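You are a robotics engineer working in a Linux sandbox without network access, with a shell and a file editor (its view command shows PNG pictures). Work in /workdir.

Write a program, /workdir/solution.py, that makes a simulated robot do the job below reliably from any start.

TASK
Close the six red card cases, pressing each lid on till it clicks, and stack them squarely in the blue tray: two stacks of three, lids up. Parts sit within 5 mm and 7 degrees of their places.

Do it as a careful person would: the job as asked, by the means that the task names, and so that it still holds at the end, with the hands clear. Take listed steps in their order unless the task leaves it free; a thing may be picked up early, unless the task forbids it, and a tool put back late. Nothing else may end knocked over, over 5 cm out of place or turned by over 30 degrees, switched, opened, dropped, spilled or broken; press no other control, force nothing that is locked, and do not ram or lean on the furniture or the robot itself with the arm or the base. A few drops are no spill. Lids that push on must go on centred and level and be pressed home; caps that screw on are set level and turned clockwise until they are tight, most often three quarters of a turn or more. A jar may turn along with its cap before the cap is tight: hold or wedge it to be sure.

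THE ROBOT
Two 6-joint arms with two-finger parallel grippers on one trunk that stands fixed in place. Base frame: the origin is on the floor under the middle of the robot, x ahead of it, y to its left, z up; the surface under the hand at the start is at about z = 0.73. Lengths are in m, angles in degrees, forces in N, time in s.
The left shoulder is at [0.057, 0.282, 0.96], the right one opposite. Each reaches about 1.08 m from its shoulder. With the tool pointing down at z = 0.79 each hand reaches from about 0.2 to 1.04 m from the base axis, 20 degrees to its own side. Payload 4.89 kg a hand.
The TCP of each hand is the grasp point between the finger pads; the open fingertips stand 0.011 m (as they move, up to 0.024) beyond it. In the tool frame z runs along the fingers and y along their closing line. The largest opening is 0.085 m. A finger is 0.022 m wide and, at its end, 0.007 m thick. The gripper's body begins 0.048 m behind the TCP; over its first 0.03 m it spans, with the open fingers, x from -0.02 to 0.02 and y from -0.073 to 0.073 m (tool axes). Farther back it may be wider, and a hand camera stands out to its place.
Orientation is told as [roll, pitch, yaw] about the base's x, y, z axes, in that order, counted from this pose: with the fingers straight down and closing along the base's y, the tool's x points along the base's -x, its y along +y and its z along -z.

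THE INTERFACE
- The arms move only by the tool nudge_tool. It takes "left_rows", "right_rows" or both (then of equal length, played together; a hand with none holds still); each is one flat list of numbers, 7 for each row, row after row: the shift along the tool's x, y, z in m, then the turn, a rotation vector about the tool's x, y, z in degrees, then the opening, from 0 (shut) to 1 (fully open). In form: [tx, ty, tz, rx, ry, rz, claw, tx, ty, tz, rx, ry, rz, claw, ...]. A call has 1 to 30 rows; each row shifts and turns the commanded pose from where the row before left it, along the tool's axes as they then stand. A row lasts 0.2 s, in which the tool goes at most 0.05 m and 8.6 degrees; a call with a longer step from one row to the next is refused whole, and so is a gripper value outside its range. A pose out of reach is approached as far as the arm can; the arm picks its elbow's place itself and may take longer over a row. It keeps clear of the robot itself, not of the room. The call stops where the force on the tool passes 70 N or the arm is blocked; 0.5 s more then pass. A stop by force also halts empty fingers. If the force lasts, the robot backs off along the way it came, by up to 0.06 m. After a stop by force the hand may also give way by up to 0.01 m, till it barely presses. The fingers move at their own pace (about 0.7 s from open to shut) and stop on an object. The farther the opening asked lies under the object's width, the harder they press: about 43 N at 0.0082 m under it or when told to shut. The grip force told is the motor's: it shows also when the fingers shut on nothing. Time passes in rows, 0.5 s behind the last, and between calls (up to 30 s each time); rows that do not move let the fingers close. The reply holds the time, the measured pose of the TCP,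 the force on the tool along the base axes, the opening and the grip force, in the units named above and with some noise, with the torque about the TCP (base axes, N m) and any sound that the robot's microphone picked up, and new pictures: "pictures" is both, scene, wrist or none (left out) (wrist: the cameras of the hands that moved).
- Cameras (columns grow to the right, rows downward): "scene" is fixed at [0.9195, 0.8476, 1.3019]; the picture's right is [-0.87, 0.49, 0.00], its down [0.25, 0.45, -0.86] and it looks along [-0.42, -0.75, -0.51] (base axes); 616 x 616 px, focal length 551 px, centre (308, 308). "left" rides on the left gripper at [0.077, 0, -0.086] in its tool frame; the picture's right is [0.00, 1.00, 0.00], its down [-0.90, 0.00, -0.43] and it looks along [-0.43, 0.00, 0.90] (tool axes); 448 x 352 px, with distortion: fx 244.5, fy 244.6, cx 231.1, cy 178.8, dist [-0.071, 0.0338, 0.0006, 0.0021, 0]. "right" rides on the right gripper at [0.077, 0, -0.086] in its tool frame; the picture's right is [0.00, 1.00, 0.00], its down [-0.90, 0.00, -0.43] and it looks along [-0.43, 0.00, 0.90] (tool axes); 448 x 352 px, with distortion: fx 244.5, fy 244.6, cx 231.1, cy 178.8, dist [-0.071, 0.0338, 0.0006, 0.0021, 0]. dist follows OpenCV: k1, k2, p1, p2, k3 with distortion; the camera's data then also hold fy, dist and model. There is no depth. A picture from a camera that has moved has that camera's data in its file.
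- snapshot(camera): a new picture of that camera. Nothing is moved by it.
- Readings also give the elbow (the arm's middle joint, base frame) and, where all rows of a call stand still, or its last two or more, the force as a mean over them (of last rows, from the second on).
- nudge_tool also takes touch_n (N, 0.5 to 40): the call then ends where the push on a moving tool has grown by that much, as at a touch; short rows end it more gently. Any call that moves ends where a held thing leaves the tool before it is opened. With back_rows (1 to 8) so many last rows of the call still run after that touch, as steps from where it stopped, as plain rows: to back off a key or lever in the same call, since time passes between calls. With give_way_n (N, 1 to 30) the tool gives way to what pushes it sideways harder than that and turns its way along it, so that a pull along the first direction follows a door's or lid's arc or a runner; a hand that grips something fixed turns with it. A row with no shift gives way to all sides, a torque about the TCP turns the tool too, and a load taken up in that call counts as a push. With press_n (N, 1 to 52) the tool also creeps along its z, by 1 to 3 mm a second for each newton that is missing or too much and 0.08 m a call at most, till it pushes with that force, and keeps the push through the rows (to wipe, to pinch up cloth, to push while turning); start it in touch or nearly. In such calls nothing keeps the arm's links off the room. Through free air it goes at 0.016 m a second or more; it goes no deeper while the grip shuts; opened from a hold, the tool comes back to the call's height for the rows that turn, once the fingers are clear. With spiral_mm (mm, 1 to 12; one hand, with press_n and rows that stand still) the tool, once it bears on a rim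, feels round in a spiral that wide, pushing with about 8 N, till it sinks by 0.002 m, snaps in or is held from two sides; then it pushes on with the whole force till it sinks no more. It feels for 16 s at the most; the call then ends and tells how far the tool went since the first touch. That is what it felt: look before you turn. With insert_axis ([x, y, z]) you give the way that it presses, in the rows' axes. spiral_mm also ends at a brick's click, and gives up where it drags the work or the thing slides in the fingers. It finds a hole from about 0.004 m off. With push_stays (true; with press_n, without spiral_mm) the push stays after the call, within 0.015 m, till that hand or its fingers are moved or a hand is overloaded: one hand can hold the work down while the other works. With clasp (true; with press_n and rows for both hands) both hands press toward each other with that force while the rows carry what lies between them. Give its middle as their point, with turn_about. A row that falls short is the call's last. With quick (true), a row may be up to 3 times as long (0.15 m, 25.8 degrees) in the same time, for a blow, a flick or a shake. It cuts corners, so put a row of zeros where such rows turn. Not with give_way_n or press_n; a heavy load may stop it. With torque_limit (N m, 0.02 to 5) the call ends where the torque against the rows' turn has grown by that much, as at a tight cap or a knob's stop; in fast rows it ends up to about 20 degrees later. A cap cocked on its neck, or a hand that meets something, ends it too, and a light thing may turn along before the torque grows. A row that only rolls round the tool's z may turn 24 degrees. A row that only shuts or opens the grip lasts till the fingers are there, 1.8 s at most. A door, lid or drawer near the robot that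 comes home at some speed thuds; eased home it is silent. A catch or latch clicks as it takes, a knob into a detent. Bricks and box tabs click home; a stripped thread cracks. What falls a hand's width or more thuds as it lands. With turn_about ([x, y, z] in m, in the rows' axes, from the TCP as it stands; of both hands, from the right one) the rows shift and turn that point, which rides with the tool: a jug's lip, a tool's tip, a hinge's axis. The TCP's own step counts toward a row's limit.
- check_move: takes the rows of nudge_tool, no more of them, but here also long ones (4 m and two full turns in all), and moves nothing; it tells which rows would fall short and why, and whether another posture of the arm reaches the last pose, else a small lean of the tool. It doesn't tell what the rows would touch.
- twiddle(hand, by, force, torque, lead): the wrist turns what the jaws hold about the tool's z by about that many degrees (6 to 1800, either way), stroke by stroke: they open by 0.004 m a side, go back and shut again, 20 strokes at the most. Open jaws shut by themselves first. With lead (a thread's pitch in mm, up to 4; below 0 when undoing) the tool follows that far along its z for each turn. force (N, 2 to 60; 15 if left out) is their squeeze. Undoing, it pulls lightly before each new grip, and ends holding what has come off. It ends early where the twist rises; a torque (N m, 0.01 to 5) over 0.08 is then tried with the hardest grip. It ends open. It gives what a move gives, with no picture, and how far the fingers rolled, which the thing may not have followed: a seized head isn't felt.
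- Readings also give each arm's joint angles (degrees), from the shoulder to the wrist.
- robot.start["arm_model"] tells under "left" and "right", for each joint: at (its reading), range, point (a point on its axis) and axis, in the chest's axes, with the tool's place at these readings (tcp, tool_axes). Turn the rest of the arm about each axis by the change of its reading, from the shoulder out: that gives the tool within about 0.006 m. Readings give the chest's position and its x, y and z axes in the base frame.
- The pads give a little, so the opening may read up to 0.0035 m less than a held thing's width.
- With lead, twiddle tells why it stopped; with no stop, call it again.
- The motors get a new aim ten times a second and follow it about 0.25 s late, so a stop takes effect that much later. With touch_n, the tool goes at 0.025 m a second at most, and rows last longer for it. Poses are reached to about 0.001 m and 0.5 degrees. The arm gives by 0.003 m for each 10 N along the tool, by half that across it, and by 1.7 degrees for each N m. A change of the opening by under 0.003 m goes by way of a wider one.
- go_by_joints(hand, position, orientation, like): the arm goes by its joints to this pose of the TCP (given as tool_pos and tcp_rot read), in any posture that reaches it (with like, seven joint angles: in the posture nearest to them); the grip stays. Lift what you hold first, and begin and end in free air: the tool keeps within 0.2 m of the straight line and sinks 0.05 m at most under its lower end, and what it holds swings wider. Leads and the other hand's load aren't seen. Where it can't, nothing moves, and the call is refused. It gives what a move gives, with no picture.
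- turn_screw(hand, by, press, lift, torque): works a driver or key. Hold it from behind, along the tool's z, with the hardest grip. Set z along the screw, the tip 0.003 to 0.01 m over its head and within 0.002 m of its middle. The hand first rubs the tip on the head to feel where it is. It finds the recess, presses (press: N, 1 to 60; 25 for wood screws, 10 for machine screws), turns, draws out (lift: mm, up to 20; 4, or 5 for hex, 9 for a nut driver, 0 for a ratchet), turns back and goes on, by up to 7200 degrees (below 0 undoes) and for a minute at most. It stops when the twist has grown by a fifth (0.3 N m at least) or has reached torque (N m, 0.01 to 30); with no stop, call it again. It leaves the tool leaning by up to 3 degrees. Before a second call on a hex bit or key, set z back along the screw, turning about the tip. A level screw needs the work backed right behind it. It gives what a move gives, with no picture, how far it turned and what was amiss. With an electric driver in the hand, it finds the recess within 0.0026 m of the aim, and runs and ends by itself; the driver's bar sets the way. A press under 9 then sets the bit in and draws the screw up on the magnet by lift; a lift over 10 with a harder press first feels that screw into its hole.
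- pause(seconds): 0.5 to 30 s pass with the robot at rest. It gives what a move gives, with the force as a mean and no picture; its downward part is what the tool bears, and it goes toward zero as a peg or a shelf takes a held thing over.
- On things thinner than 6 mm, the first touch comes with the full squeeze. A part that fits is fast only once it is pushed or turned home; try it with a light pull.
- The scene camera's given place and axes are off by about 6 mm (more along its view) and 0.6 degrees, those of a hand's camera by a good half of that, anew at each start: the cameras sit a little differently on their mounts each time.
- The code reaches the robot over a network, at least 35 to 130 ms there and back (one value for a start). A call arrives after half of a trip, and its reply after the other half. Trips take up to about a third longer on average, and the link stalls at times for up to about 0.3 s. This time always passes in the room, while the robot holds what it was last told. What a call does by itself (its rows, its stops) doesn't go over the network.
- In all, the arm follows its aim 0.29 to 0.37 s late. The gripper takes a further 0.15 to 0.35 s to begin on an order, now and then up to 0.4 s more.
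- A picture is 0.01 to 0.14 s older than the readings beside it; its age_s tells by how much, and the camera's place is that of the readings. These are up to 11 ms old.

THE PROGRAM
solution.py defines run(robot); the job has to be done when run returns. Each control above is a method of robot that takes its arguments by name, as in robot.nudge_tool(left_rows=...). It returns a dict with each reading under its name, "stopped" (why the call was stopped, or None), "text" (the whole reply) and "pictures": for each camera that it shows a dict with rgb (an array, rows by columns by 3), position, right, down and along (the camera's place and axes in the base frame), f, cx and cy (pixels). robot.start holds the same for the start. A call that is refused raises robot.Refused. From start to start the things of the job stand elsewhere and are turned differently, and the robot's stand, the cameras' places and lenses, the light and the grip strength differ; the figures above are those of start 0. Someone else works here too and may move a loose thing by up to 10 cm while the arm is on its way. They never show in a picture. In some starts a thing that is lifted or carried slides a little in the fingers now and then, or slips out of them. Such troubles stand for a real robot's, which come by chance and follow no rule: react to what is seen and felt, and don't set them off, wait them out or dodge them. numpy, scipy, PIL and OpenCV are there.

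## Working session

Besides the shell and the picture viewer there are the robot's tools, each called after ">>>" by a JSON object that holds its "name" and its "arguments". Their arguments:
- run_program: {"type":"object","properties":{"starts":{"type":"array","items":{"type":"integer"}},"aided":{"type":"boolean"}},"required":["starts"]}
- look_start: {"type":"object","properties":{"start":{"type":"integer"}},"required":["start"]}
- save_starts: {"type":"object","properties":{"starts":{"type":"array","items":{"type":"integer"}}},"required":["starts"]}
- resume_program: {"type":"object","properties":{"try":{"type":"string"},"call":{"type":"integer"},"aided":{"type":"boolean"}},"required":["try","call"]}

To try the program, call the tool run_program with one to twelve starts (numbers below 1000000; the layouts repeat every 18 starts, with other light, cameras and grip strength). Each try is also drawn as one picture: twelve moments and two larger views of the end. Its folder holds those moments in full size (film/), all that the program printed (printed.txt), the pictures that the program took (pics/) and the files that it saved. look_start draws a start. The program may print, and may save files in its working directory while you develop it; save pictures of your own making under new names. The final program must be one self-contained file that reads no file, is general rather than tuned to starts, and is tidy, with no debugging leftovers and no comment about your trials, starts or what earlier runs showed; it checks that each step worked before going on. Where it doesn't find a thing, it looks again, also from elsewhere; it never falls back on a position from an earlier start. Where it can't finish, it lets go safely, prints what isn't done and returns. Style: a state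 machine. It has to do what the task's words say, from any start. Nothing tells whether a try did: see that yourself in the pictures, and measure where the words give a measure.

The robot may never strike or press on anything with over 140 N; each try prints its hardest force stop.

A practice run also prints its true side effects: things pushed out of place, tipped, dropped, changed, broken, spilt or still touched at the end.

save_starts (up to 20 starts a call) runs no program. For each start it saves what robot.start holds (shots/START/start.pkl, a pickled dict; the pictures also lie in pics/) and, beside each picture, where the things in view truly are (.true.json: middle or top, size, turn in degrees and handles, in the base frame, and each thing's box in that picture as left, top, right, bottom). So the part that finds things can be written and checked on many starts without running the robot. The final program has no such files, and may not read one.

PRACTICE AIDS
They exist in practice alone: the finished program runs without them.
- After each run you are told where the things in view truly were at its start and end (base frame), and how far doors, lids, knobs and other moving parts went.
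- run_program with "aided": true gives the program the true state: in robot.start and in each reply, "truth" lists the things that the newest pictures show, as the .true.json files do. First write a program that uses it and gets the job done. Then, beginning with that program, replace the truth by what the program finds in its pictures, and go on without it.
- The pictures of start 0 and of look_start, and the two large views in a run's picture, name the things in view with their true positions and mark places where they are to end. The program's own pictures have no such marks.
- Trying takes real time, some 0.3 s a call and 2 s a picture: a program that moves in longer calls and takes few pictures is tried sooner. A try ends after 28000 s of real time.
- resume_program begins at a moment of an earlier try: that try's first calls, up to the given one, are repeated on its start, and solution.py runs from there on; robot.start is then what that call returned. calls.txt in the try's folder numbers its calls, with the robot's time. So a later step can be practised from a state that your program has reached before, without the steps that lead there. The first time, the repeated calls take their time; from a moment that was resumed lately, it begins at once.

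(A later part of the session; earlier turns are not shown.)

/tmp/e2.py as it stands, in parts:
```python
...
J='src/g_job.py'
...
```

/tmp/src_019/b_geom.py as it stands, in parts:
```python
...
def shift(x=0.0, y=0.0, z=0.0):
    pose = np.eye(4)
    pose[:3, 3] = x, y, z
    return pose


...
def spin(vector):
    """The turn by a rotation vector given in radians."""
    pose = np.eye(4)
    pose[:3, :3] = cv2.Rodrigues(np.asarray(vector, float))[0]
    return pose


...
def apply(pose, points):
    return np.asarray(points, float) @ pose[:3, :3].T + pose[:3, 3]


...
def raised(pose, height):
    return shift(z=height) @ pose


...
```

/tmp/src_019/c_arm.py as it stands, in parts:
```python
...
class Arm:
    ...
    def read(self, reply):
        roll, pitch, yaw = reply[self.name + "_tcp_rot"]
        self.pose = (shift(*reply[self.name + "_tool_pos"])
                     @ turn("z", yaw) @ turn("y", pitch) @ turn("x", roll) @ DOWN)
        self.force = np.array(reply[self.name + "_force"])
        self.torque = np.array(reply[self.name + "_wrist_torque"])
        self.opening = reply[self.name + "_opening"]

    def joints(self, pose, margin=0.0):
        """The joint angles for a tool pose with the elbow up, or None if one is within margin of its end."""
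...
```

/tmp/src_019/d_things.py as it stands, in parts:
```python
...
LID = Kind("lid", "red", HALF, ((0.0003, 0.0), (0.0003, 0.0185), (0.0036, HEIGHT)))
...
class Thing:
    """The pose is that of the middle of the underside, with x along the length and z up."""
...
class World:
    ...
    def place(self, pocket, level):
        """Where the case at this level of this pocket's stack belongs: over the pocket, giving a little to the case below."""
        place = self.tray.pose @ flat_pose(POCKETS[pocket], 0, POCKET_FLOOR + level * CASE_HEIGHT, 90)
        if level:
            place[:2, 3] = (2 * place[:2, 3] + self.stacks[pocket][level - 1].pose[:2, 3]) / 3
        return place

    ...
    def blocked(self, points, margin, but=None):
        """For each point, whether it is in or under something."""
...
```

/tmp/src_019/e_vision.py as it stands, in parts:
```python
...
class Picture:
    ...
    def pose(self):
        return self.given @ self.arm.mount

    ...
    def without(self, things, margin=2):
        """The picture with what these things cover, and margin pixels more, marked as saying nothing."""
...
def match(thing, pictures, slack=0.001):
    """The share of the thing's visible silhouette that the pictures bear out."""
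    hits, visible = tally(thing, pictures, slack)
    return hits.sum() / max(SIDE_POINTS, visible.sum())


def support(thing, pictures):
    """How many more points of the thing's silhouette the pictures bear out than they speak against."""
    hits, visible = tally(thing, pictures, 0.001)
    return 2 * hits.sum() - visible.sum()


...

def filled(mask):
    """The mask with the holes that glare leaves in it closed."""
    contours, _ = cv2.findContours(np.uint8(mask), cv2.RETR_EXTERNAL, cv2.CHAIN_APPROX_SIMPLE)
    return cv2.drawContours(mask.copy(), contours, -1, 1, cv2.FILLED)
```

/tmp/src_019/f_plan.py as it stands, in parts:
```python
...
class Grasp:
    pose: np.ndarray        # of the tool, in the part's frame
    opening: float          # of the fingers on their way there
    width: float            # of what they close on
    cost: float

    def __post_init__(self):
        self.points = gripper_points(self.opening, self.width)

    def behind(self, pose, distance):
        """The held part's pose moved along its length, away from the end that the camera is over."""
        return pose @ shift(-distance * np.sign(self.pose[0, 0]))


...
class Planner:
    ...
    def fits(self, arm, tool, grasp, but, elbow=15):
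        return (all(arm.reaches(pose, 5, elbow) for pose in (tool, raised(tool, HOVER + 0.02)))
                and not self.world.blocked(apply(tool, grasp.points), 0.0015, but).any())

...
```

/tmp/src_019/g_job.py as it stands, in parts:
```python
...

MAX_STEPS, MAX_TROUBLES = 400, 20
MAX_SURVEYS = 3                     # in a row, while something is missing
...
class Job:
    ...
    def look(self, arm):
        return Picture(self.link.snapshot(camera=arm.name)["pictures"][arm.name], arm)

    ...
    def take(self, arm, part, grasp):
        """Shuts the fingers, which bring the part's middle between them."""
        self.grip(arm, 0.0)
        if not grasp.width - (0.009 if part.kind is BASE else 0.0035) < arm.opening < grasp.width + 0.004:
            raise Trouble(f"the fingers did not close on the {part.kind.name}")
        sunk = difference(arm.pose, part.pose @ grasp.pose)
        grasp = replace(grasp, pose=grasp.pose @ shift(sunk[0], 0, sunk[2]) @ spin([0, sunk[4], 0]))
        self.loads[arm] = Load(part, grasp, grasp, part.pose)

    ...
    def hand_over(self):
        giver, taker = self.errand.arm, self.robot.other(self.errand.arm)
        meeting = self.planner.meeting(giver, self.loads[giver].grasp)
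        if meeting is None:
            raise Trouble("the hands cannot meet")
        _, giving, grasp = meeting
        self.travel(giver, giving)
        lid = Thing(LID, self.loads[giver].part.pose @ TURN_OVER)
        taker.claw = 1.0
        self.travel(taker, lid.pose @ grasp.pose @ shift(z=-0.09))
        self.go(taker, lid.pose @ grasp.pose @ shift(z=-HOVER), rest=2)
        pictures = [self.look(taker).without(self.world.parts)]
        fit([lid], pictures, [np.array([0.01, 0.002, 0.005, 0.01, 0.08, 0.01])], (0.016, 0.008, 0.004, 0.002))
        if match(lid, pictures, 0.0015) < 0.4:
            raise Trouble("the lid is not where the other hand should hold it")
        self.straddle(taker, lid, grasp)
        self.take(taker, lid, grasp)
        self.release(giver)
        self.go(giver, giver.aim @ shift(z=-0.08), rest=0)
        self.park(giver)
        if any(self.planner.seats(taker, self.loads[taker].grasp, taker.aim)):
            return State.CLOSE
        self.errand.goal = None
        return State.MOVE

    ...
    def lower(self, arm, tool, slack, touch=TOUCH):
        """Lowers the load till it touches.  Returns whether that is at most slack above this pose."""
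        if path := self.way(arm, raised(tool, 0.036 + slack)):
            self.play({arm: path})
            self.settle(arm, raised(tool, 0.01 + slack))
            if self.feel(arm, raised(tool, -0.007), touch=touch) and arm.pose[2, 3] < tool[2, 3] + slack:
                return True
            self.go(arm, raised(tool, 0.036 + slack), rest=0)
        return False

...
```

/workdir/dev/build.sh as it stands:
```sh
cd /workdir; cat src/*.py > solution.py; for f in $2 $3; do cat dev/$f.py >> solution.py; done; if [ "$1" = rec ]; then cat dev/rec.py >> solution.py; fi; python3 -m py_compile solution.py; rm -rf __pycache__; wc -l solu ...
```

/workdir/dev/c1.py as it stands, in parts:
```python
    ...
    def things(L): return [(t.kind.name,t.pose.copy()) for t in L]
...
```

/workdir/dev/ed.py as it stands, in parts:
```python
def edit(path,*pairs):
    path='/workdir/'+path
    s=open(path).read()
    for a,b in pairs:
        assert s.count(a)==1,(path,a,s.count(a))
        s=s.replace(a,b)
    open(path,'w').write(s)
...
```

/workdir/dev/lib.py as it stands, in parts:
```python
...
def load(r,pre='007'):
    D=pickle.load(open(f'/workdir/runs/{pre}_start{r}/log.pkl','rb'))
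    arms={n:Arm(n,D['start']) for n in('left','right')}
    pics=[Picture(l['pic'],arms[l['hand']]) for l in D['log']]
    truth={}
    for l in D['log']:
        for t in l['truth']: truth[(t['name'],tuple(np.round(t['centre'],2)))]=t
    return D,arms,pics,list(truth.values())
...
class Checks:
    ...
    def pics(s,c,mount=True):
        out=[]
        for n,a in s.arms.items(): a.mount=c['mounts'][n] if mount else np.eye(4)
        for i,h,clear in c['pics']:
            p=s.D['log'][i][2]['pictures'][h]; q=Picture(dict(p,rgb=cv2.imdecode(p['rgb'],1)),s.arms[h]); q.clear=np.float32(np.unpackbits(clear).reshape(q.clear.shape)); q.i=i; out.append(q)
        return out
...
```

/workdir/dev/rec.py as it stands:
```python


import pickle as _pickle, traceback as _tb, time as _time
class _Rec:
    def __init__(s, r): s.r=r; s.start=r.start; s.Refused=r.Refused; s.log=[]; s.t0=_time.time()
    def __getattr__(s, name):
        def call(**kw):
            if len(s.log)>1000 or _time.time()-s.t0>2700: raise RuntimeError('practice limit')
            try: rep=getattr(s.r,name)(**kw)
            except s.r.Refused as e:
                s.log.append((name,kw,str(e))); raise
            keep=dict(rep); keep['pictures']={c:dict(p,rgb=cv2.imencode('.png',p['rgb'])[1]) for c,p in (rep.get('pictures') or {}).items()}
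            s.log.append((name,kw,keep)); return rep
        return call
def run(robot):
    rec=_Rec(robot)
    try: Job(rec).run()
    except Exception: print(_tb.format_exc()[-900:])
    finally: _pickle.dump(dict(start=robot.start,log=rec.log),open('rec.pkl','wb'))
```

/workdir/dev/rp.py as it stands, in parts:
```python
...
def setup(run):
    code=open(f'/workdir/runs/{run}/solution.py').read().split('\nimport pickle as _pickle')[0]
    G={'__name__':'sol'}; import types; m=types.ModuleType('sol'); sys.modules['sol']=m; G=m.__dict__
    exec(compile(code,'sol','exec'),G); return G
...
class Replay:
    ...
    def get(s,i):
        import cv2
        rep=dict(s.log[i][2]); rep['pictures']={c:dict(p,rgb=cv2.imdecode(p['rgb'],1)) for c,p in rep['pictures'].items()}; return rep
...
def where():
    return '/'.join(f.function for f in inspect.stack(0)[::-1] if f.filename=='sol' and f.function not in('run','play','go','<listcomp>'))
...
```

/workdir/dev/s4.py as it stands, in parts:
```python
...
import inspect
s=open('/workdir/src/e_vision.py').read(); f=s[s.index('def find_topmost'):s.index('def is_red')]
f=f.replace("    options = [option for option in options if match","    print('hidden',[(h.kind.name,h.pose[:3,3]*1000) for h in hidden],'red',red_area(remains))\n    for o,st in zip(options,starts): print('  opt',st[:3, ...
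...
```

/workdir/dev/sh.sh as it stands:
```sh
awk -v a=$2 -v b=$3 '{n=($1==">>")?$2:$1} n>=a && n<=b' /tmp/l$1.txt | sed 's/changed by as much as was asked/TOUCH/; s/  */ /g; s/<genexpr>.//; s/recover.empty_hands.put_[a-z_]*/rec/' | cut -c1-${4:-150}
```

```bash
cd /workdir; sh dev/sh.sh 152 408 430 190; echo; sh dev/sh.sh 159 92 112 190; echo; sh dev/sh.sh 149 26 38 190; sh dev/sh.sh 133 26 38 190; cat dev/tr.py dev/v.py
```

```text
408 stack/lower l 2 t 860.9 [738.3 -36.7 814.0] err [-1.4 -0.6 -0.4] F [-0.1 0.5 0.7] T [-0.04, -0.01, 0.02] 0.0801 
409 stack/lower/settle l 2 t 862.1 [740.5 -35.2 789.2] err [0.8 0.9 0.8] F [ 0.5 -0.2 -0.2] T [0.01, 0.04, -0.05] 0.0801 
410 stack/lower/settle l 2 t 863.2 [739.7 -36.4 787.6] err [ 0.0 -0.3 -0.8] F [ 0.4 0.5 -1.0] T [-0.01, -0.02, 0.01] 0.0801 
411 stack/lower/feel l 13 t 865.8 [740.2 -36.8 775.9] err [ 0.5 -0.7 8.5] F [ 1.0 -0.6 0.7] T [-0.05, -0.02, 0.02] 0.0801 9 (left): TOUCH; 
412 stack/let_go/release/grip l 1 t 866.9 [740.2 -36.8 775.9] err [0.0 0.0 0.0] F [ 0.2 -0.3 -0.3] T [-0.02, 0.03, 0.02] 0.0851 
413 stack/let_go l 2 t 868.1 [740.1 -36.7 822.3] err [-0.1 0.1 -0.6] F [-0.1 0.1 -0.9] T [-0.02, 0.0, 0.02] 0.0851 
414 stack/check_top/travel l 5 t 869.8 [699.2 6.3 895.5] err [1.9 0.3 1.9] F [0.5 0.0 0.1] T [0.01, 0.04, 0.0] 0.0851 
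415 stack/check_top/look pic left
416 pick/hover/travel l 9 t 874.0 [900.3 222.3 813.6] err [-1.1 -2.3 -0.3] F [-0.2 0.2 0.0] T [0.0, 0.01, 0.02] 0.0851 
417 pick/hover/look pic left
418 pick/straddle/settle l 2 t 875.4 [901.3 224.1 795.1] err [ 0.4 -0.7 0.2] F [-0.1 0.7 0.1] T [0.03, 0.01, 0.03] 0.0851 
419 pick/straddle/feel l 18 t 879.8 [901.4 226.2 764.5] err [ 0.5 1.4 -2.4] F [-0.4 0.4 0.1] T [-0.01, -0.01, -0.01] 0.0851 
420 pick/take/grip l 1 t 881.7 [901.4 226.2 764.9] err [ 0.1 0.3 -0.2] F [ 0.6 -0.3 0.1] T [0.01, -0.02, 0.01] 0.08 
421 pick l 2 t 882.8 [901.2 225.0 812.5] err [-0.2 -1.1 0.6] F [ 0.1 0.3 -0.3] T [0.0, -0.01, 0.02] 0.08 
 >> 421 STACK: no pocket is within reach
422 rec/lower l 2 t 884.1 [901.5 224.0 816.5] err [ 0.1 0.5 -0.4] F [-0.1 0.1 0.1] T [0.02, 0.0, 0.0] 0.08 
423 rec/lower/settle l 2 t 885.2 [900.4 222.8 791.3] err [-1.0 -0.7 0.4] F [0.3 0.1 0.3] T [0.02, -0.02, 0.01] 0.08 
424 rec/lower/settle l 2 t 886.4 [901.6 223.8 790.4] err [ 0.2 0.3 -0.5] F [ 0.1 0.3 -0.3] T [0.04, -0.04, 0.0] 0.08 
425 rec/lower/feel l 21 t 891.2 [902.7 224.2 765.0] err [1.3 0.7 7.1] F [0.1 0.5 0.3] T [0.01, 0.01, -0.01] 0.08 21 (left): TOUCH; 
426 rec/let_go/release/grip l 1 t 892.5 [902.7 224.2 765.0] err [0.0 0.0 0.0] F [-0.6 -0.7 -0.1] T [0.01, 0.02, 0.03] 0.0851 
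427 rec/let_go l 2 t 893.7 [903.5 223.7 811.0] err [ 0.8 -0.5 -1.0] F [ 1.0 0.1 -0.2] T [-0.03, 0.01, 0.03] 0.0851 
428 survey/look_around/look_with_both l 24 t 899.3 [ 881.6 354.2 1035.4] err [-0.1 0.3 1.2] F [-0.6 0.1 0.2] T [0.01, 0.03, 0.0] 0.0851 
428 survey/look_around/look_with_both r 24 t 899.3 [ 567.4 -97.7 1016.4] err [1.7 0.8 0.2] F [ 0.7 0.2 -1.2] T [-0.01, 0.02, -0.01] 0.0853 
429 survey/look_around/look_with_both/look pic left
430 survey/look_around/look_with_both/look pic right

92 close/push_home/let_go l 2 t 170.1 [910.8 303.8 810.1] err [ 1.2 0.3 -1.8] F [-0.1 -0.1 -0.6] T [-0.02, 0.04, 0.01] 0.0852 
93 pick/hover/travel l 7 t 173.4 [901.8 424.4 812.5] err [-2.5 -0.5 3.6] F [ 0.8 0.1 -0.1] T [-0.01, -0.03, 0.01] 0.0852 
94 pick/hover/look pic left
95 pick/straddle/settle l 2 t 174.7 [905.1 425.8 788.8] err [ 1.1 0.6 -1.1] F [ 0.5 -0.1 -0.4] T [-0.01, 0.02, -0.01] 0.0852 
96 pick/straddle/settle l 2 t 175.8 [904.1 425.1 789.0] err [ 0.1 -0.1 -0.9] F [ 0.2 -0.2 0.2] T [0.0, 0.01, -0.01] 0.0852 
97 pick/straddle/settle l 2 t 176.9 [904.3 425.1 790.0] err [ 0.3 -0.1 0.1] F [-0.4 0.0 0.5] T [-0.03, 0.0, -0.01] 0.0852 
98 pick/straddle/feel l 18 t 181.2 [903.5 424.5 762.5] err [-0.5 -0.7 0.6] F [-0.4 0.3 -0.1] T [-0.01, -0.02, -0.01] 0.0852 
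99 pick/take/grip l 1 t 183.1 [903.6 424.3 762.8] err [-0.0 -0.4 0.4] F [-0.2 0.2 2.7] T [0.0, 0.01, 0.01] 0.08 
100 pick l 2 t 184.2 [903.8 424.1 807.5] err [ 0.2 -0.6 -1.9] F [ 0.5 -0.1 1.1] T [0.08, -0.05, -0.04] 0.08 
101 hand_over/travel l 17 t 188.6 [766.9 127.0 914.6] err [-0.4 1.7 -0.4] F [0.8 0.7 0.4] T [0.0, -0.04, 0.0] 0.08 
102 hand_over/travel r 17 t 192.9 [736.5 18.7 909.9] err [-0.9 0.4 1.7] F [-0.3 -0.2 0.4] T [-0.01, 0.01, -0.02] 0.0851 
103 hand_over r 3 t 194.2 [746.1 55.5 896.4] err [-2.1 -2.5 0.7] F [-0.1 -0.2 -0.5] T [-0.01, 0.0, 0.04] 0.0851 
104 hand_over/look pic right
 >> 104 HAND_OVER: the lid is not where the other hand should hold it
105 recover/empty_hands r 2 t 195.5 [734.8 11.3 909.1] err [ 1.3 2.0 -1.8] F [ 0.5 -1.0 -0.3] T [0.02, -0.01, 0.02] 0.0851 
106 recover/empty_hands/park r 16 t 199.4 [ 453.3 -417.9 997.4] err [ 3.3 2.1 -2.6] F [ 0.2 0.2 -1.2] T [0.05, 0.03, 0.02] 0.0851 
107 rec/lower l 17 t 203.7 [688.5 344.8 814.3] err [ 0.7 -1.9 -0.5] F [-0.1 -1.1 -0.1] T [-0.05, -0.02, -0.03] 0.08 
108 rec/lower/settle l 2 t 204.8 [689.9 345.5 797.6] err [ 2.1 -1.2 8.8] F [-1.5 4.2 22.9] T [0.0, 0.15, 0.01] 0.08 
109 rec/lower/settle l 2 t 205.9 [690.1 345.2 797.6] err [ 2.3 -1.5 8.8] F [ 0.1 2.8 22.0] T [0.0, 0.13, -0.01] 0.08 
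110 rec/lower/settle l 2 t 207.0 [690.1 345.0 797.5] err [ 2.3 -1.7 8.7] F [-0.1 1.7 22.0] T [-0.04, 0.14, 0.0] 0.08 
111 rec/lower/feel l 21 t 208.5 [689.9 346.3 797.0] err [ 2.1 -0.4 41.2] F [-0.1 0.0 2.7] T [-0.02, -0.13, -0.04] 0.08 5 (left): TOUCH; 
112 rec/lower l 1 t 209.6 [686.7 347.6 813.5] err [-1.1 0.9 -1.3] F [ 0.1 -0.9 -0.3] T [0.01, -0.04, 0.0] 0.08 

26 slide/hover/look pic right
27 slide/straddle/settle r 2 t 48.1 [ 916.8 -353.2 798.5] err [-0.5 0.5 -0.7] F [0.8 0.9 0.6] T [0.0, 0.0, -0.05] 0.0851 
28 slide/straddle/settle r 2 t 49.3 [ 917.9 -354.3 798.3] err [ 0.6 -0.6 -0.9] F [-0.8 0.0 -0.4] T [0.03, 0.03, -0.01] 0.0851 
29 slide/straddle/settle r 2 t 50.4 [ 916.3 -353.8 798.8] err [-1.0 -0.1 -0.4] F [-0.2 0.3 0.3] T [0.03, -0.02, 0.01] 0.0851 
30 slide/straddle/feel r 18 t 54.7 [ 915.8 -354.5 772.2] err [-1.5 -0.8 1.0] F [-0.4 0.9 0.3] T [-0.01, -0.01, -0.02] 0.0851 
31 slide/feel r 10 t 57.4 [ 901.1 -353.6 770.8] err [ 0.0 0.7 -0.4] F [ 0.1 0.2 -0.1] T [0.01, -0.02, 0.02] 0.0851 
32 slide r 4 t 58.9 [ 908.0 -354.7 817.5] err [ 1.2 -0.6 -0.7] F [-0.7 0.7 -0.1] T [0.03, -0.02, 0.02] 0.0851 
33 slide/look pic right
34 slide/hover/travel r 6 t 62.6 [ 918.9 -191.5 818.7] err [-0.1 2.3 0.5] F [-0.8 0.0 0.7] T [-0.02, -0.02, -0.04] 0.0851 
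35 slide/hover/look pic right
 >> 35 SLIDE: the lid is not where it was
36 recover/empty_hands r 2 t 63.9 [ 918.1 -190.9 870.0] err [-0.7 1.1 1.4] F [-0.5 -0.3 -0.5] T [0.01, -0.05, -0.01] 0.0851 
37 survey/look_around/look_with_both l 14 t 67.4 [ 631.0 407.4 1040.3] err [-1.5 -1.7 -1.9] F [ 0.2 -0.2 0.1] T [0.01, -0.01, -0.02] 0.0852 
37 survey/look_around/look_with_both r 14 t 67.4 [ 648.3 -165.6 1039.0] err [-1.1 -2.6 -0.2] F [ 0.3 0.5 -0.2] T [-0.01, -0.02, 0.0] 0.0851 
38 survey/look_around/look_with_both/look pic left
26 slide/hover/look pic left
27 slide/straddle/settle l 2 t 60.2 [815.6 205.3 799.7] err [-0.6 1.1 0.5] F [ 0.1 -0.5 0.2] T [0.0, -0.02, 0.02] 0.0851 
28 slide/straddle/settle l 2 t 61.3 [817.2 205.3 799.7] err [1.0 1.1 0.5] F [ 0.8 -0.1 -0.7] T [-0.03, -0.01, 0.01] 0.0851 
29 slide/straddle/settle l 2 t 62.5 [816.8 202.9 798.8] err [ 0.6 -1.3 -0.4] F [ 0.3 -0.3 -0.5] T [0.0, 0.0, -0.03] 0.0851 
30 slide/straddle/feel l 18 t 66.8 [817.0 203.8 771.2] err [ 0.8 -0.4 0.0] F [-0.1 0.2 -0.6] T [-0.03, -0.01, 0.04] 0.0851 
31 slide/feel l 11 t 69.7 [800.6 205.2 773.4] err [0.6 0.5 2.2] F [ 0.0 -0.4 0.5] T [-0.03, -0.04, 0.01] 0.0851 
32 slide l 4 t 71.3 [802.5 204.1 819.3] err [-3.2 -0.4 1.1] F [ 0.4 -0.7 -0.4] T [0.01, 0.03, 0.04] 0.0851 
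33 slide/look pic left
34 slide/hover/travel l 6 t 77.7 [820.5 368.1 817.1] err [ 3.3 2.2 -1.1] F [-0.5 0.4 0.7] T [-0.03, 0.01, 0.0] 0.0851 
35 slide/hover/look pic left
 >> 35 SLIDE: the upturned lid is not where it was
36 recover/empty_hands l 2 t 79.0 [821.7 366.7 866.4] err [ 1.3 -1.6 -0.7] F [ 0.2 -0.4 -0.6] T [0.01, 0.03, 0.02] 0.0851 
37 survey/look_around/look_with_both l 13 t 82.3 [ 530.8 406.4 1042.8] err [-1.7 -3.4 0.6] F [0.0 0.3 0.2] T [-0.01, 0.0, 0.0] 0.0851 
37 survey/look_around/look_with_both r 13 t 82.3 [ 553.7 -170.0 1040.4] err [0.2 2.2 2.1] F [ 0.3 0.3 -0.7] T [0.0, 0.01, -0.01] 0.0855 
38 survey/look_around/look_with_both/look pic left
# truth near a place over the calls of a run: RUN x y radius from to
import pickle,sys,numpy as np
D=pickle.load(open(f'/workdir/runs/{sys.argv[1]}/rec.pkl','rb')); x,y,r,a,b=map(float,sys.argv[2:7]); last=None
for i,(n,k,rep) in enumerate(D['log']):
    if a<=i<=b and n=='snapshot':
        s=[(t['name'][9:],[round(v*1000,1) for v in t['centre']],t['yaw'],t['tilt']) for t in rep.get('truth') or [] if np.hypot(t['centre'][0]*1000-x,t['centre'][1]*1000-y)<r and 'board' not in t['name']]
        if s and s!=last: print(i,s); last=s
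# show recorded pictures: RUN:i ...
exec(open('/workdir/dev/lib.py').read())
ims=[]; D={}
for spec in sys.argv[2:]:
    run,i=spec.split(':')
    if run not in D: D[run]=pickle.load(open(f'/workdir/runs/{run}/rec.pkl','rb'))
    rep=D[run]['log'][int(i)][2]; p,=rep['pictures'].values(); im=np.uint8(255*(cv2.imdecode(p['rgb'],1)/255)**.7); cv2.putText(im,spec[-6:],(2,14),0,.5,(255,255,0)); ims.append(im)
save(ims,int(sys.argv[1]))
```

```bash
cd /workdir; sh dev/sh.sh 159 112 135 170 | grep -v "look_around"; python dev/tr.py 021_start159 760 100 70 100 106; python dev/tr.py 021_start159 700 330 90 106 140;  python dev/tr.py 021_start149 918 -191 110 20 50; python dev/tr.py 020_start133 820 368 110 20 50; python dev/v.py 2 021_start159:104 021_start159:94
```

```text
112 rec/lower l 1 t 209.6 [686.7 347.6 813.5] err [-1.1 0.9 -1.3] F [ 0.1 -0.9 -0.3] T [0.01, -0.04, 0.0] 0.08 
113 rec/lower l 3 t 211.2 [684.5 428.6 816.9] err [-3.5 1.9 2.1] F [ 0.4 1.0 -0.6] T [-0.02, -0.02, 0.01] 0.08 
114 rec/lower/settle l 2 t 212.3 [689.7 425.5 786.6] err [ 1.7 -1.2 -2.2] F [ 0.4 -0.3 0.9] T [-0.02, -0.02, -0.05] 0.08 
115 rec/lower/settle l 2 t 213.4 [689.2 426.2 789.6] err [ 1.2 -0.5 0.8] F [-0.8 1.1 -0.3] T [0.01, -0.01, -0.01] 0.08 
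116 rec/lower/settle l 2 t 214.4 [687.3 426.7 789.3] err [-0.7 0.0 0.5] F [ 0.3 -0.5 -0.7] T [0.02, 0.01, -0.05] 0.08 
117 rec/lower/feel l 21 t 217.0 [687.8 426.1 778.9] err [-0.2 -0.6 23.1] F [ 0.1 -0.2 1.4] T [0.03, -0.09, 0.02] 0.08 10 (left): TOUCH; 
118 rec/lower l 1 t 217.9 [686.1 426.4 813.6] err [-1.9 -0.3 -1.2] F [-0.2 0.8 -1.4] T [-0.03, 0.02, 0.02] 0.08 
119 rec/lower l 6 t 220.0 [894.3 444.2 816.9] err [-0.7 -2.1 2.1] F [-0.3 1.0 -0.2] T [0.0, 0.01, -0.03] 0.08 
120 rec/lower/settle l 2 t 221.1 [895.2 448.2 789.8] err [0.2 1.9 1.0] F [-0.9 0.4 -0.3] T [0.0, 0.02, 0.01] 0.08 
121 rec/lower/settle l 2 t 222.2 [896.1 447.7 789.3] err [1.1 1.4 0.5] F [0.0 0.1 0.0] T [0.0, -0.02, 0.0] 0.08 
122 rec/lower/settle l 2 t 223.3 [896.0 446.3 788.1] err [ 1.0 0.0 -0.7] F [-0.1 -0.6 -0.7] T [-0.02, -0.02, 0.03] 0.08 
123 rec/lower/feel l 21 t 225.8 [897.0 446.1 778.5] err [ 2.0 -0.2 22.7] F [1.0 0.2 1.3] T [0.1, -0.08, -0.03] 0.08 9 (left): TOUCH; 
124 rec/let_go/release/grip l 1 t 227.1 [895.9 446.6 778.0] err [-1.1 0.5 -0.5] F [ 0.2 -0.1 0.2] T [0.03, -0.01, -0.04] 0.0853 
125 rec/let_go l 2 t 228.1 [896.6 445.8 825.2] err [ 0.4 -0.7 0.1] F [ 0.0 -1.0 0.4] T [-0.04, 0.01, 0.03] 0.0853 
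104 [('lid', [757.0, 87.0, 886.0], 78.0, 66)]
127 [('base', [696.0, 265.0, 753.0], -101.0, 0)]
20 [('lid', [918.0, -195.0, 753.0], 88.0, 0)]
35 [('lid', [898.0, -218.0, 753.0], 89.0, 0)]
20 [('lid', [817.0, 365.0, 753.0], -88.0, 180)]
35 [('lid', [795.0, 344.0, 753.0], -88.0, 180)]
```

View /workdir/w.png

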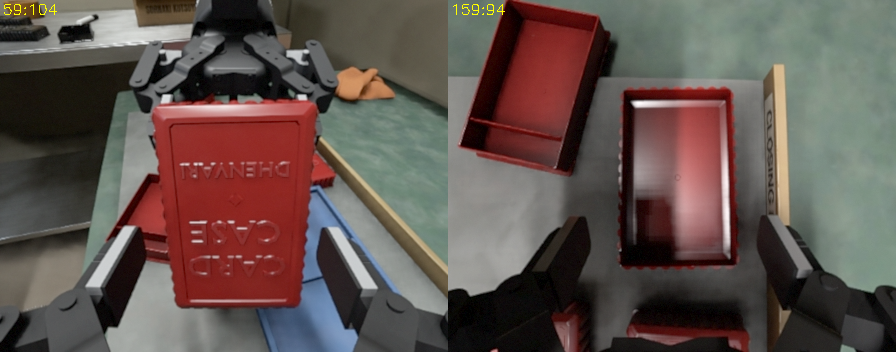

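```bash
cd /workdir; export OMP_NUM_THREADS=1; cat dev/rp.py; cat dev/h1.py | head -30
```

```text
# replay a recorded try with the code that ran it; usage: rp.py RUN [from to]
import sys,pickle,re,inspect
def setup(run):
    code=open(f'/workdir/runs/{run}/solution.py').read().split('\nimport pickle as _pickle')[0]
    G={'__name__':'sol'}; import types; m=types.ModuleType('sol'); sys.modules['sol']=m; G=m.__dict__
    exec(compile(code,'sol','exec'),G); return G
class End(BaseException): pass
class Replay:
    class Refused(Exception): pass
    def __init__(s,run,hook=None):
        D=pickle.load(open(f'/workdir/runs/{run}/rec.pkl','rb')); s.start=D['start']; s.log=D['log']; s.i=0; s.hook=hook
    def get(s,i):
        import cv2
        rep=dict(s.log[i][2]); rep['pictures']={c:dict(p,rgb=cv2.imdecode(p['rgb'],1)) for c,p in rep['pictures'].items()}; return rep
    def __getattr__(s,name):
        def call(**kw):
            if s.i>=len(s.log): raise End
            n,k,rep=s.log[s.i]; assert n==name,(s.i,n,name)
            if isinstance(rep,str): s.i+=1; raise s.Refused(rep)
            rep=s.get(s.i); s.i+=1
            if s.hook: s.hook(s.i-1,name,kw,rep)
            return rep
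        return call
def where():
    return '/'.join(f.function for f in inspect.stack(0)[::-1] if f.filename=='sol' and f.function not in('run','play','go','<listcomp>'))
if __name__=='__main__':
    import numpy as np
    np.set_printoptions(precision=1,suppress=True,linewidth=200,floatmode='fixed')
    G=setup(sys.argv[1]); lo,hi=(int(sys.argv[2]),int(sys.argv[3])) if len(sys.argv)>2 else (0,0)
    def hook(i,name,kw,rep):
        if not lo<=i<=hi: return
        if name=='snapshot': print(i,where(),'pic',kw['camera']); return
        for a in job.robot.arms:
            if a.name+'_rows' in kw:
                p=np.array(rep[a.name+'_tool_pos'])*1000
                print(i,where(),a.name[0],len(kw[a.name+'_rows'])//7,'t',rep['time'],p,'err',p-a.aim[:3,3]*1000,'F',np.array(rep[a.name+'_force']),'T',[round(x,2) for x in rep[a.name+'_wrist_torque']],rep[a.name+'_opening'],re.sub('stopped in row|the commanded.*| hand|the force on the tool','',rep['stopped'] or '')[:60],*[l for l in rep['text'].split('\n') if l.startswith('heard')])
    link=Replay(sys.argv[1],hook); job=G['Job'](link)
    G['print']=lambda *a: print('   >>',link.i-1,*a)
    try: job.run()
    except End: pass
import sys,re
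for n in sys.argv[1:]:
    L=[l for l in open(f'/tmp/l{n}.txt') if re.match(r'\d+ (close|hand_over/take|pick/take)',l)]
    out='';prev=''
    for l in L:
        w=l.split()[1]
        if 'take' in w: src='H' if 'hand' in w else 'P'; new=True; continue
        if w=='close/sight' and new:
            m=re.search(r'\[(.*?)\]',l).group(1).split(); out+=f"\n {n} {l.split()[0]} {src}{l.split()[2]} "; new=False
        if w=='close/sight' and prev not in('close/sight/look',): out+=' |'
        if 'feel' in w:
            F=[float(x) for x in re.search(r'F \[(.*?)\]',l).group(1).split()]
            out+=('T' if 'as was asked' in l else '.')+(f'{F[2]:.0f}' if abs(F[2])>1.5 else '')
        if 'snap' in l: out+='*'
        if w=='close/press/release/grip': out+=' '+re.search(r'\[(.*?)\]',l).group(1)
        if 'press_on_top' in w: out+='^'
        prev=w
    print(out)
```

```bash
cd /workdir; export OMP_NUM_THREADS=1; cat > /tmp/q2.py <<'EOF'
# hand-over looks: expected vs fitted vs true
import sys; sys.path.insert(0,'/workdir/dev')
from rp import *
import numpy as np
np.set_printoptions(precision=1,suppress=True,linewidth=200,floatmode='fixed')
run=sys.argv[1]; G=setup(run); last={}
def hook(i,name,kw,rep):
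    if name=='snapshot': last['t']=rep.get('truth'); last['i']=i
    if i>int(sys.argv[2]): raise End
fit0=G['fit']
def fit(things,pics,spreads,reaches,arms=()):
    if where()=='hand_over':
        lid=things[0]; P=lid.pose; fit0(things,pics,spreads,reaches,arms)
        c=lambda P:G['apply'](P,[0,0,.011])*1000
        t=min(last['t'],key=lambda t:np.linalg.norm(c(P)-np.array(t['centre'])*1000))
        print(run,last['i'],'exp',c(P),round(G['tilt_of'](P)),'fit',c(lid.pose),round(G['tilt_of'](lid.pose)),'true',np.array(t['centre'])*1000,t['tilt'],'match',G['match'](lid,pics,.0015),G['tally'](lid,pics,.0015))
    else: fit0(things,pics,spreads,reaches,arms)
G['fit']=fit; G['print']=lambda *a:0
try: G['Job'](Replay(run,hook)).run()
except End: pass
EOF
python /tmp/q2.py 021_start159 200 &
cat > /tmp/q3.py <<'EOF'
import sys; sys.path.insert(0,'/workdir/dev')
from rp import *
import numpy as np
np.set_printoptions(precision=1,suppress=True,linewidth=200,floatmode='fixed')
G=setup('021_start152'); J=G['Job']; st=J.stack
def stack(s):
    if link.i>420:
        (arm,load),=s.loads.items(); w=s.world; g=s.errand.grasp
        print([len(k) for k in w.stacks],G['difference'](load.grasp.pose,g.pose)*1000,g.pose[:3,3]*1000,G['tilt_of'](g.pose))
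        for gr in(g,load.grasp):
            for pocket in(0,1):
                for end in(0,180):
                    tool=w.place(pocket,len(w.stacks[pocket]))@G['turn']('z',end)@gr.pose
                    print(pocket,end,arm.joints(tool),arm.joints(G['raised'](tool,.067)),[w.blocked(G['apply'](tool,gr.points),m).sum() for m in(.0015,.001,0)])
        raise End
    return st(s)
J.stack=stack; G['print']=lambda *a:0; link=Replay('021_start152')
try: J(link).run()
except End: pass
EOF
python /tmp/q3.py; wait
```

```text
021_start159 104 exp [761.5 107.0 880.3] 73 fit [756.6  94.9 882.1] 73 true [757.0  87.0 886.0] 66 match 0.32075471698113206 (array([ 0.0, 21.0,  2.0, 11.0]), array([40.0, 25.0, 28.0, 13.0]))
021_start159 167 exp [772.2 101.1 866.7] 73 fit [772.1  99.5 866.3] 73 true [772.0 101.0 866.0] 73 match 0.96 (array([39.0, 18.0, 30.0,  9.0]), array([40.0, 20.0, 30.0, 10.0]))
[1, 0] [-0.6  0.0  2.0  0.0 -8.7  0.0] [ 0.0  0.0 24.9] 0.0
0 0 [ 24.5  55.4  59.0 114.4  90.0 159.6] [ 24.5  51.6  55.9 107.4  90.0 159.6] [np.int64(0), np.int64(0), np.int64(0)]
0 180 [ 24.5  55.4  59.0 114.4  90.0 -20.4] [ 24.5  51.6  55.9 107.4  90.0 -20.4] [np.int64(0), np.int64(0), np.int64(0)]
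1 0 [ 17.1  61.6  50.5 112.1  90.0 152.2] [ 17.1  57.8  47.8 105.6  90.0 152.2] [np.int64(0), np.int64(0), np.int64(0)]
1 180 [ 17.1  61.6  50.5 112.1  90.0 -27.8] [ 17.1  57.8  47.8 105.6  90.0 -27.8] [np.int64(0), np.int64(0), np.int64(0)]
0 0 [ 24.5  55.7  58.6 113.8  90.2 159.6] [ 24.5  51.9  55.5 106.9  90.2 159.6] [np.int64(0), np.int64(0), np.int64(0)]
0 180 [ 24.4  55.4  59.5 115.3  89.8 -20.5] [ 24.4  51.5  56.5 108.4  89.8 -20.5] [np.int64(0), np.int64(0), np.int64(0)]
1 0 [ 17.1  61.9  50.1 111.5  90.2 152.2] [ 17.1  58.1  47.4 105.0  90.2 152.2] [np.int64(4), np.int64(0), np.int64(0)]
1 180 [ 17.0  61.6  51.0 113.0  89.8 -27.9] [ 17.0  57.6  48.4 106.5  89.8 -27.9] [np.int64(4), np.int64(0), np.int64(0)]
```

```bash
cd /workdir; export OMP_NUM_THREADS=1; cat > /tmp/e1.py <<'EOF'
exec(open('/workdir/dev/ed.py').read())
edit('src/f_plan.py',
('''    cost: float

    def __post_init__''','''    cost: float
    margin: float = 0.0015  # of room round the gripper, for a grasp that turns out a little different

    def __post_init__'''),
('self.world.blocked(apply(tool, grasp.points), 0.0015, but)','self.world.blocked(apply(tool, grasp.points), grasp.margin, but)'))
edit('src/g_job.py',
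('@ spin([0, sunk[4], 0]))','@ spin([0, sunk[4], 0]), margin=0)'),
('''        pictures = [self.look(taker).without(self.world.parts)]
        fit([lid], pictures, [np.array([0.01, 0.002, 0.005, 0.01, 0.08, 0.01])], (0.016, 0.008, 0.004, 0.002))
        if match(lid, pictures, 0.0015) < 0.4:
''','''        lid = find_offered(lid, self.look(taker).without(self.world.parts))
        if lid is None:
'''),
('raised(tool, 0.01 + slack))','raised(tool, 0.006 + 2 * slack))'))
edit('src/e_vision.py',
('''def filled(mask):''','''def find_offered(lid, picture):
    """The lid that the other hand holds out, or None.  It may have slid along its length."""
    options = [Thing(LID, lid.pose @ shift(along)) for along in (0, -0.016, 0.016)]
    for option in options:
        fit([option], [picture], [np.array([0.01, 0.002, 0.005, 0.01, 0.08, 0.01])], (0.016, 0.008, 0.004, 0.002))
    best = max(options, key=lambda option: support(option, [picture]) + 8 * (option is options[0]))
    return best if match(best, [picture], 0.0015) > 0.4 else None


def filled(mask):'''))
EOF
python /tmp/e1.py
cat > /tmp/q2.py <<'EOF'
# hand-over looks: expected vs fitted vs true, with the present find_offered
import sys; sys.path.insert(0,'/workdir/dev')
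from rp import *
import numpy as np
np.set_printoptions(precision=1,suppress=True,linewidth=200,floatmode='fixed')
s=open('/workdir/src/e_vision.py').read(); f=s[s.index('def find_offered'):s.index('def filled')]
for spec in sys.argv[1:]:
    run,stop=spec.split(':'); G=setup(run); last={}
    def hook(i,name,kw,rep):
        if name=='snapshot': last['t']=rep.get('truth'); last['i']=i
        if i>int(stop): raise End
    fit0=G['fit']; exec(f,G)
    def fit(things,pics,spreads,reaches,arms=()):
        if where()=='hand_over':
            G['fit']=fit0; lid=things[0]; P=lid.pose; new=G['find_offered'](lid,pics[0]); fit0(things,pics,spreads,reaches,arms); G['fit']=fit
            c=lambda P:G['apply'](P,[0,0,.011])*1000
            t=min(last['t'],key=lambda t:np.linalg.norm(c(P)-np.array(t['centre'])*1000)); T=np.array(t['centre'])*1000
            print(run,last['i'],'exp',c(P)-T,round(G['tilt_of'](P))-t['tilt'],'old',c(lid.pose)-T,round(G['tilt_of'](lid.pose))-t['tilt'],'new',new and (c(new.pose)-T,round(G['tilt_of'](new.pose))-t['tilt'],round(G['match'](new,pics,.0015),2)),flush=True)
        else: fit0(things,pics,spreads,reaches,arms)
    G['fit']=fit; G['print']=lambda *a:0
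    try: G['Job'](Replay(run,hook)).run()
    except (End,AssertionError): pass
EOF
python /tmp/q2.py 021_start159:260 019_start127:200 019_start129:200 019_start125:200 020_start135:200 020_start139:200 & python /tmp/q2.py 021_start145:200 020_start136:200 020_start137:200 019_start130:200 020_start140:200 020_start142:200; wait
```

```text
021_start159 104 exp [ 4.5 20.0 -5.7] 7 old [-0.4  7.9 -3.9] 7 new (array([-0.2,  1.9, -0.6]), -1, np.float64(0.86))
021_start145 99 exp [-0.4 -0.3  0.5] 0 old [-0.4 -1.1 -0.6] -1 new (array([-0.4, -1.1, -0.6]), -1, np.float64(0.95))
021_start159 167 exp [0.2 0.1 0.7] 0 old [ 0.1 -1.5  0.3] 0 new (array([ 0.1, -1.5,  0.3]), 0, np.float64(0.96))
021_start159 203 exp [0.9 0.2 0.9] 0 old [-0.5  1.4 -1.1] 0 new (array([-0.5,  1.4, -1.1]), 0, np.float64(0.94))
021_start145 168 exp [-0.4  0.3  0.0] 0 old [-0.5 -0.9 -1.2] 1 new (array([-0.5, -0.9, -1.2]), 1, np.float64(0.96))
019_start127 68 exp [ 0.3 -0.5 -0.9] 0 old [-1.3 -0.6 -0.2] 0 new (array([-1.3, -0.6, -0.2]), 0, np.float64(0.83))
020_start136 63 exp [-0.5 -1.3  2.5] 1 old [-0.4 -1.2  1.2] 0 new (array([-0.4, -1.2,  1.1]), 0, np.float64(0.85))
020_start136 96 exp [ 0.2  0.1 -0.0] 0 old [-1.1 -1.4 -1.2] 0 new (array([-1.1, -1.4, -1.2]), 0, np.float64(0.97))
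019_start127 117 exp [ 0.5  0.7 -0.0] 0 old [ 1.5 -0.4 -0.9] 0 new (array([ 1.5, -0.4, -0.9]), 0, np.float64(0.88))
020_start137 97 exp [-0.1 -0.6  1.3] 0 old [-1.3 -2.5  0.1] 1 new (array([-1.3, -2.5,  0.1]), 1, np.float64(0.81))
019_start129 164 exp [-0.2  0.4  0.4] 0 old [ 0.2 -1.6 -1.1] 0 new (array([ 0.2, -1.4, -0.7]), -1, np.float64(0.94))
019_start130 64 exp [0.3 1.1 0.7] 0 old [-1.5  0.5 -2.0] -1 new (array([-1.5,  0.5, -2.0]), -1, np.float64(0.85))
019_start130 94 exp [-0.6 -0.5  1.5] 0 old [-0.1 -0.4  0.3] 0 new (array([-0.1, -0.4,  0.3]), 0, np.float64(0.95))
019_start125 64 exp [-0.6  0.2  1.2] 0 old [ 0.6 -0.6 -0.7] 0 new (array([ 0.6, -0.7, -0.9]), 0, np.float64(0.88))
019_start125 120 exp [-0.6 -0.6  2.2] 0 old [-0.0 -1.6 -0.3] 0 new (array([-0.0, -1.6, -0.3]), 0, np.float64(0.85))
020_start140 68 exp [-0.7  0.9 -0.2] 0 old [-0.8 -1.2  0.5] 1 new (array([-0.8, -1.2,  0.5]), 1, np.float64(0.95))
020_start135 49 exp [-0.3  0.2  0.7] 0 old [-1.6  0.8 -0.4] 0 new (array([-1.6,  0.8, -0.4]), 0, np.float64(1.0))
020_start140 104 exp [-0.6  0.5  0.7] 0 old [-2.0 -0.2 -0.9] -1 new (array([-2.0, -0.2, -0.9]), -1, np.float64(0.96))
020_start135 84 exp [-0.4 -0.6  0.1] 0 old [-0.0 -1.0 -0.8] 0 new (array([-0.0, -1.0, -0.8]), 0, np.float64(0.94))
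020_start142 54 exp [-0.5 -0.7  1.4] 0 old [-0.3 -2.0  0.3] 1 new (array([-0.3, -2.0,  0.3]), 1, np.float64(0.74))
020_start139 77 exp [-0.6  0.5 -0.1] 0 old [-0.9  2.2 -1.6] 0 new (array([-0.9,  2.2, -1.6]), 0, np.float64(0.96))
020_start139 121 exp [ 0.5  0.1 -0.9] 0 old [-0.2 -0.8 -0.2] 0 new (array([-0.6, -1.2, -0.2]), -1, np.float64(0.97))
020_start142 188 exp [-0.3 -0.3  1.8] 0 old [-2.3  0.3 -0.9] -1 new (array([-2.3,  0.3, -0.4]), -1, np.float64(0.87))
```

```bash
cd /workdir; sed -i 's/^MAX_STEPS, MAX_TROUBLES = 400, 20/MAX_STEPS, MAX_TROUBLES = 400, 30/' src/g_job.py; sed -i 's/len(s.log)>1000 or _time.time()-s.t0>2700/len(s.log)>1300 or _time.time()-s.t0>3000/' dev/rec.py; sh dev/build.sh rec drop perch; cp -r src /tmp/src_022; df -h /workdir | tail -1
```

```text
1898 solution.py
/dev/vda        252G  5.4G   76G   7% /
```

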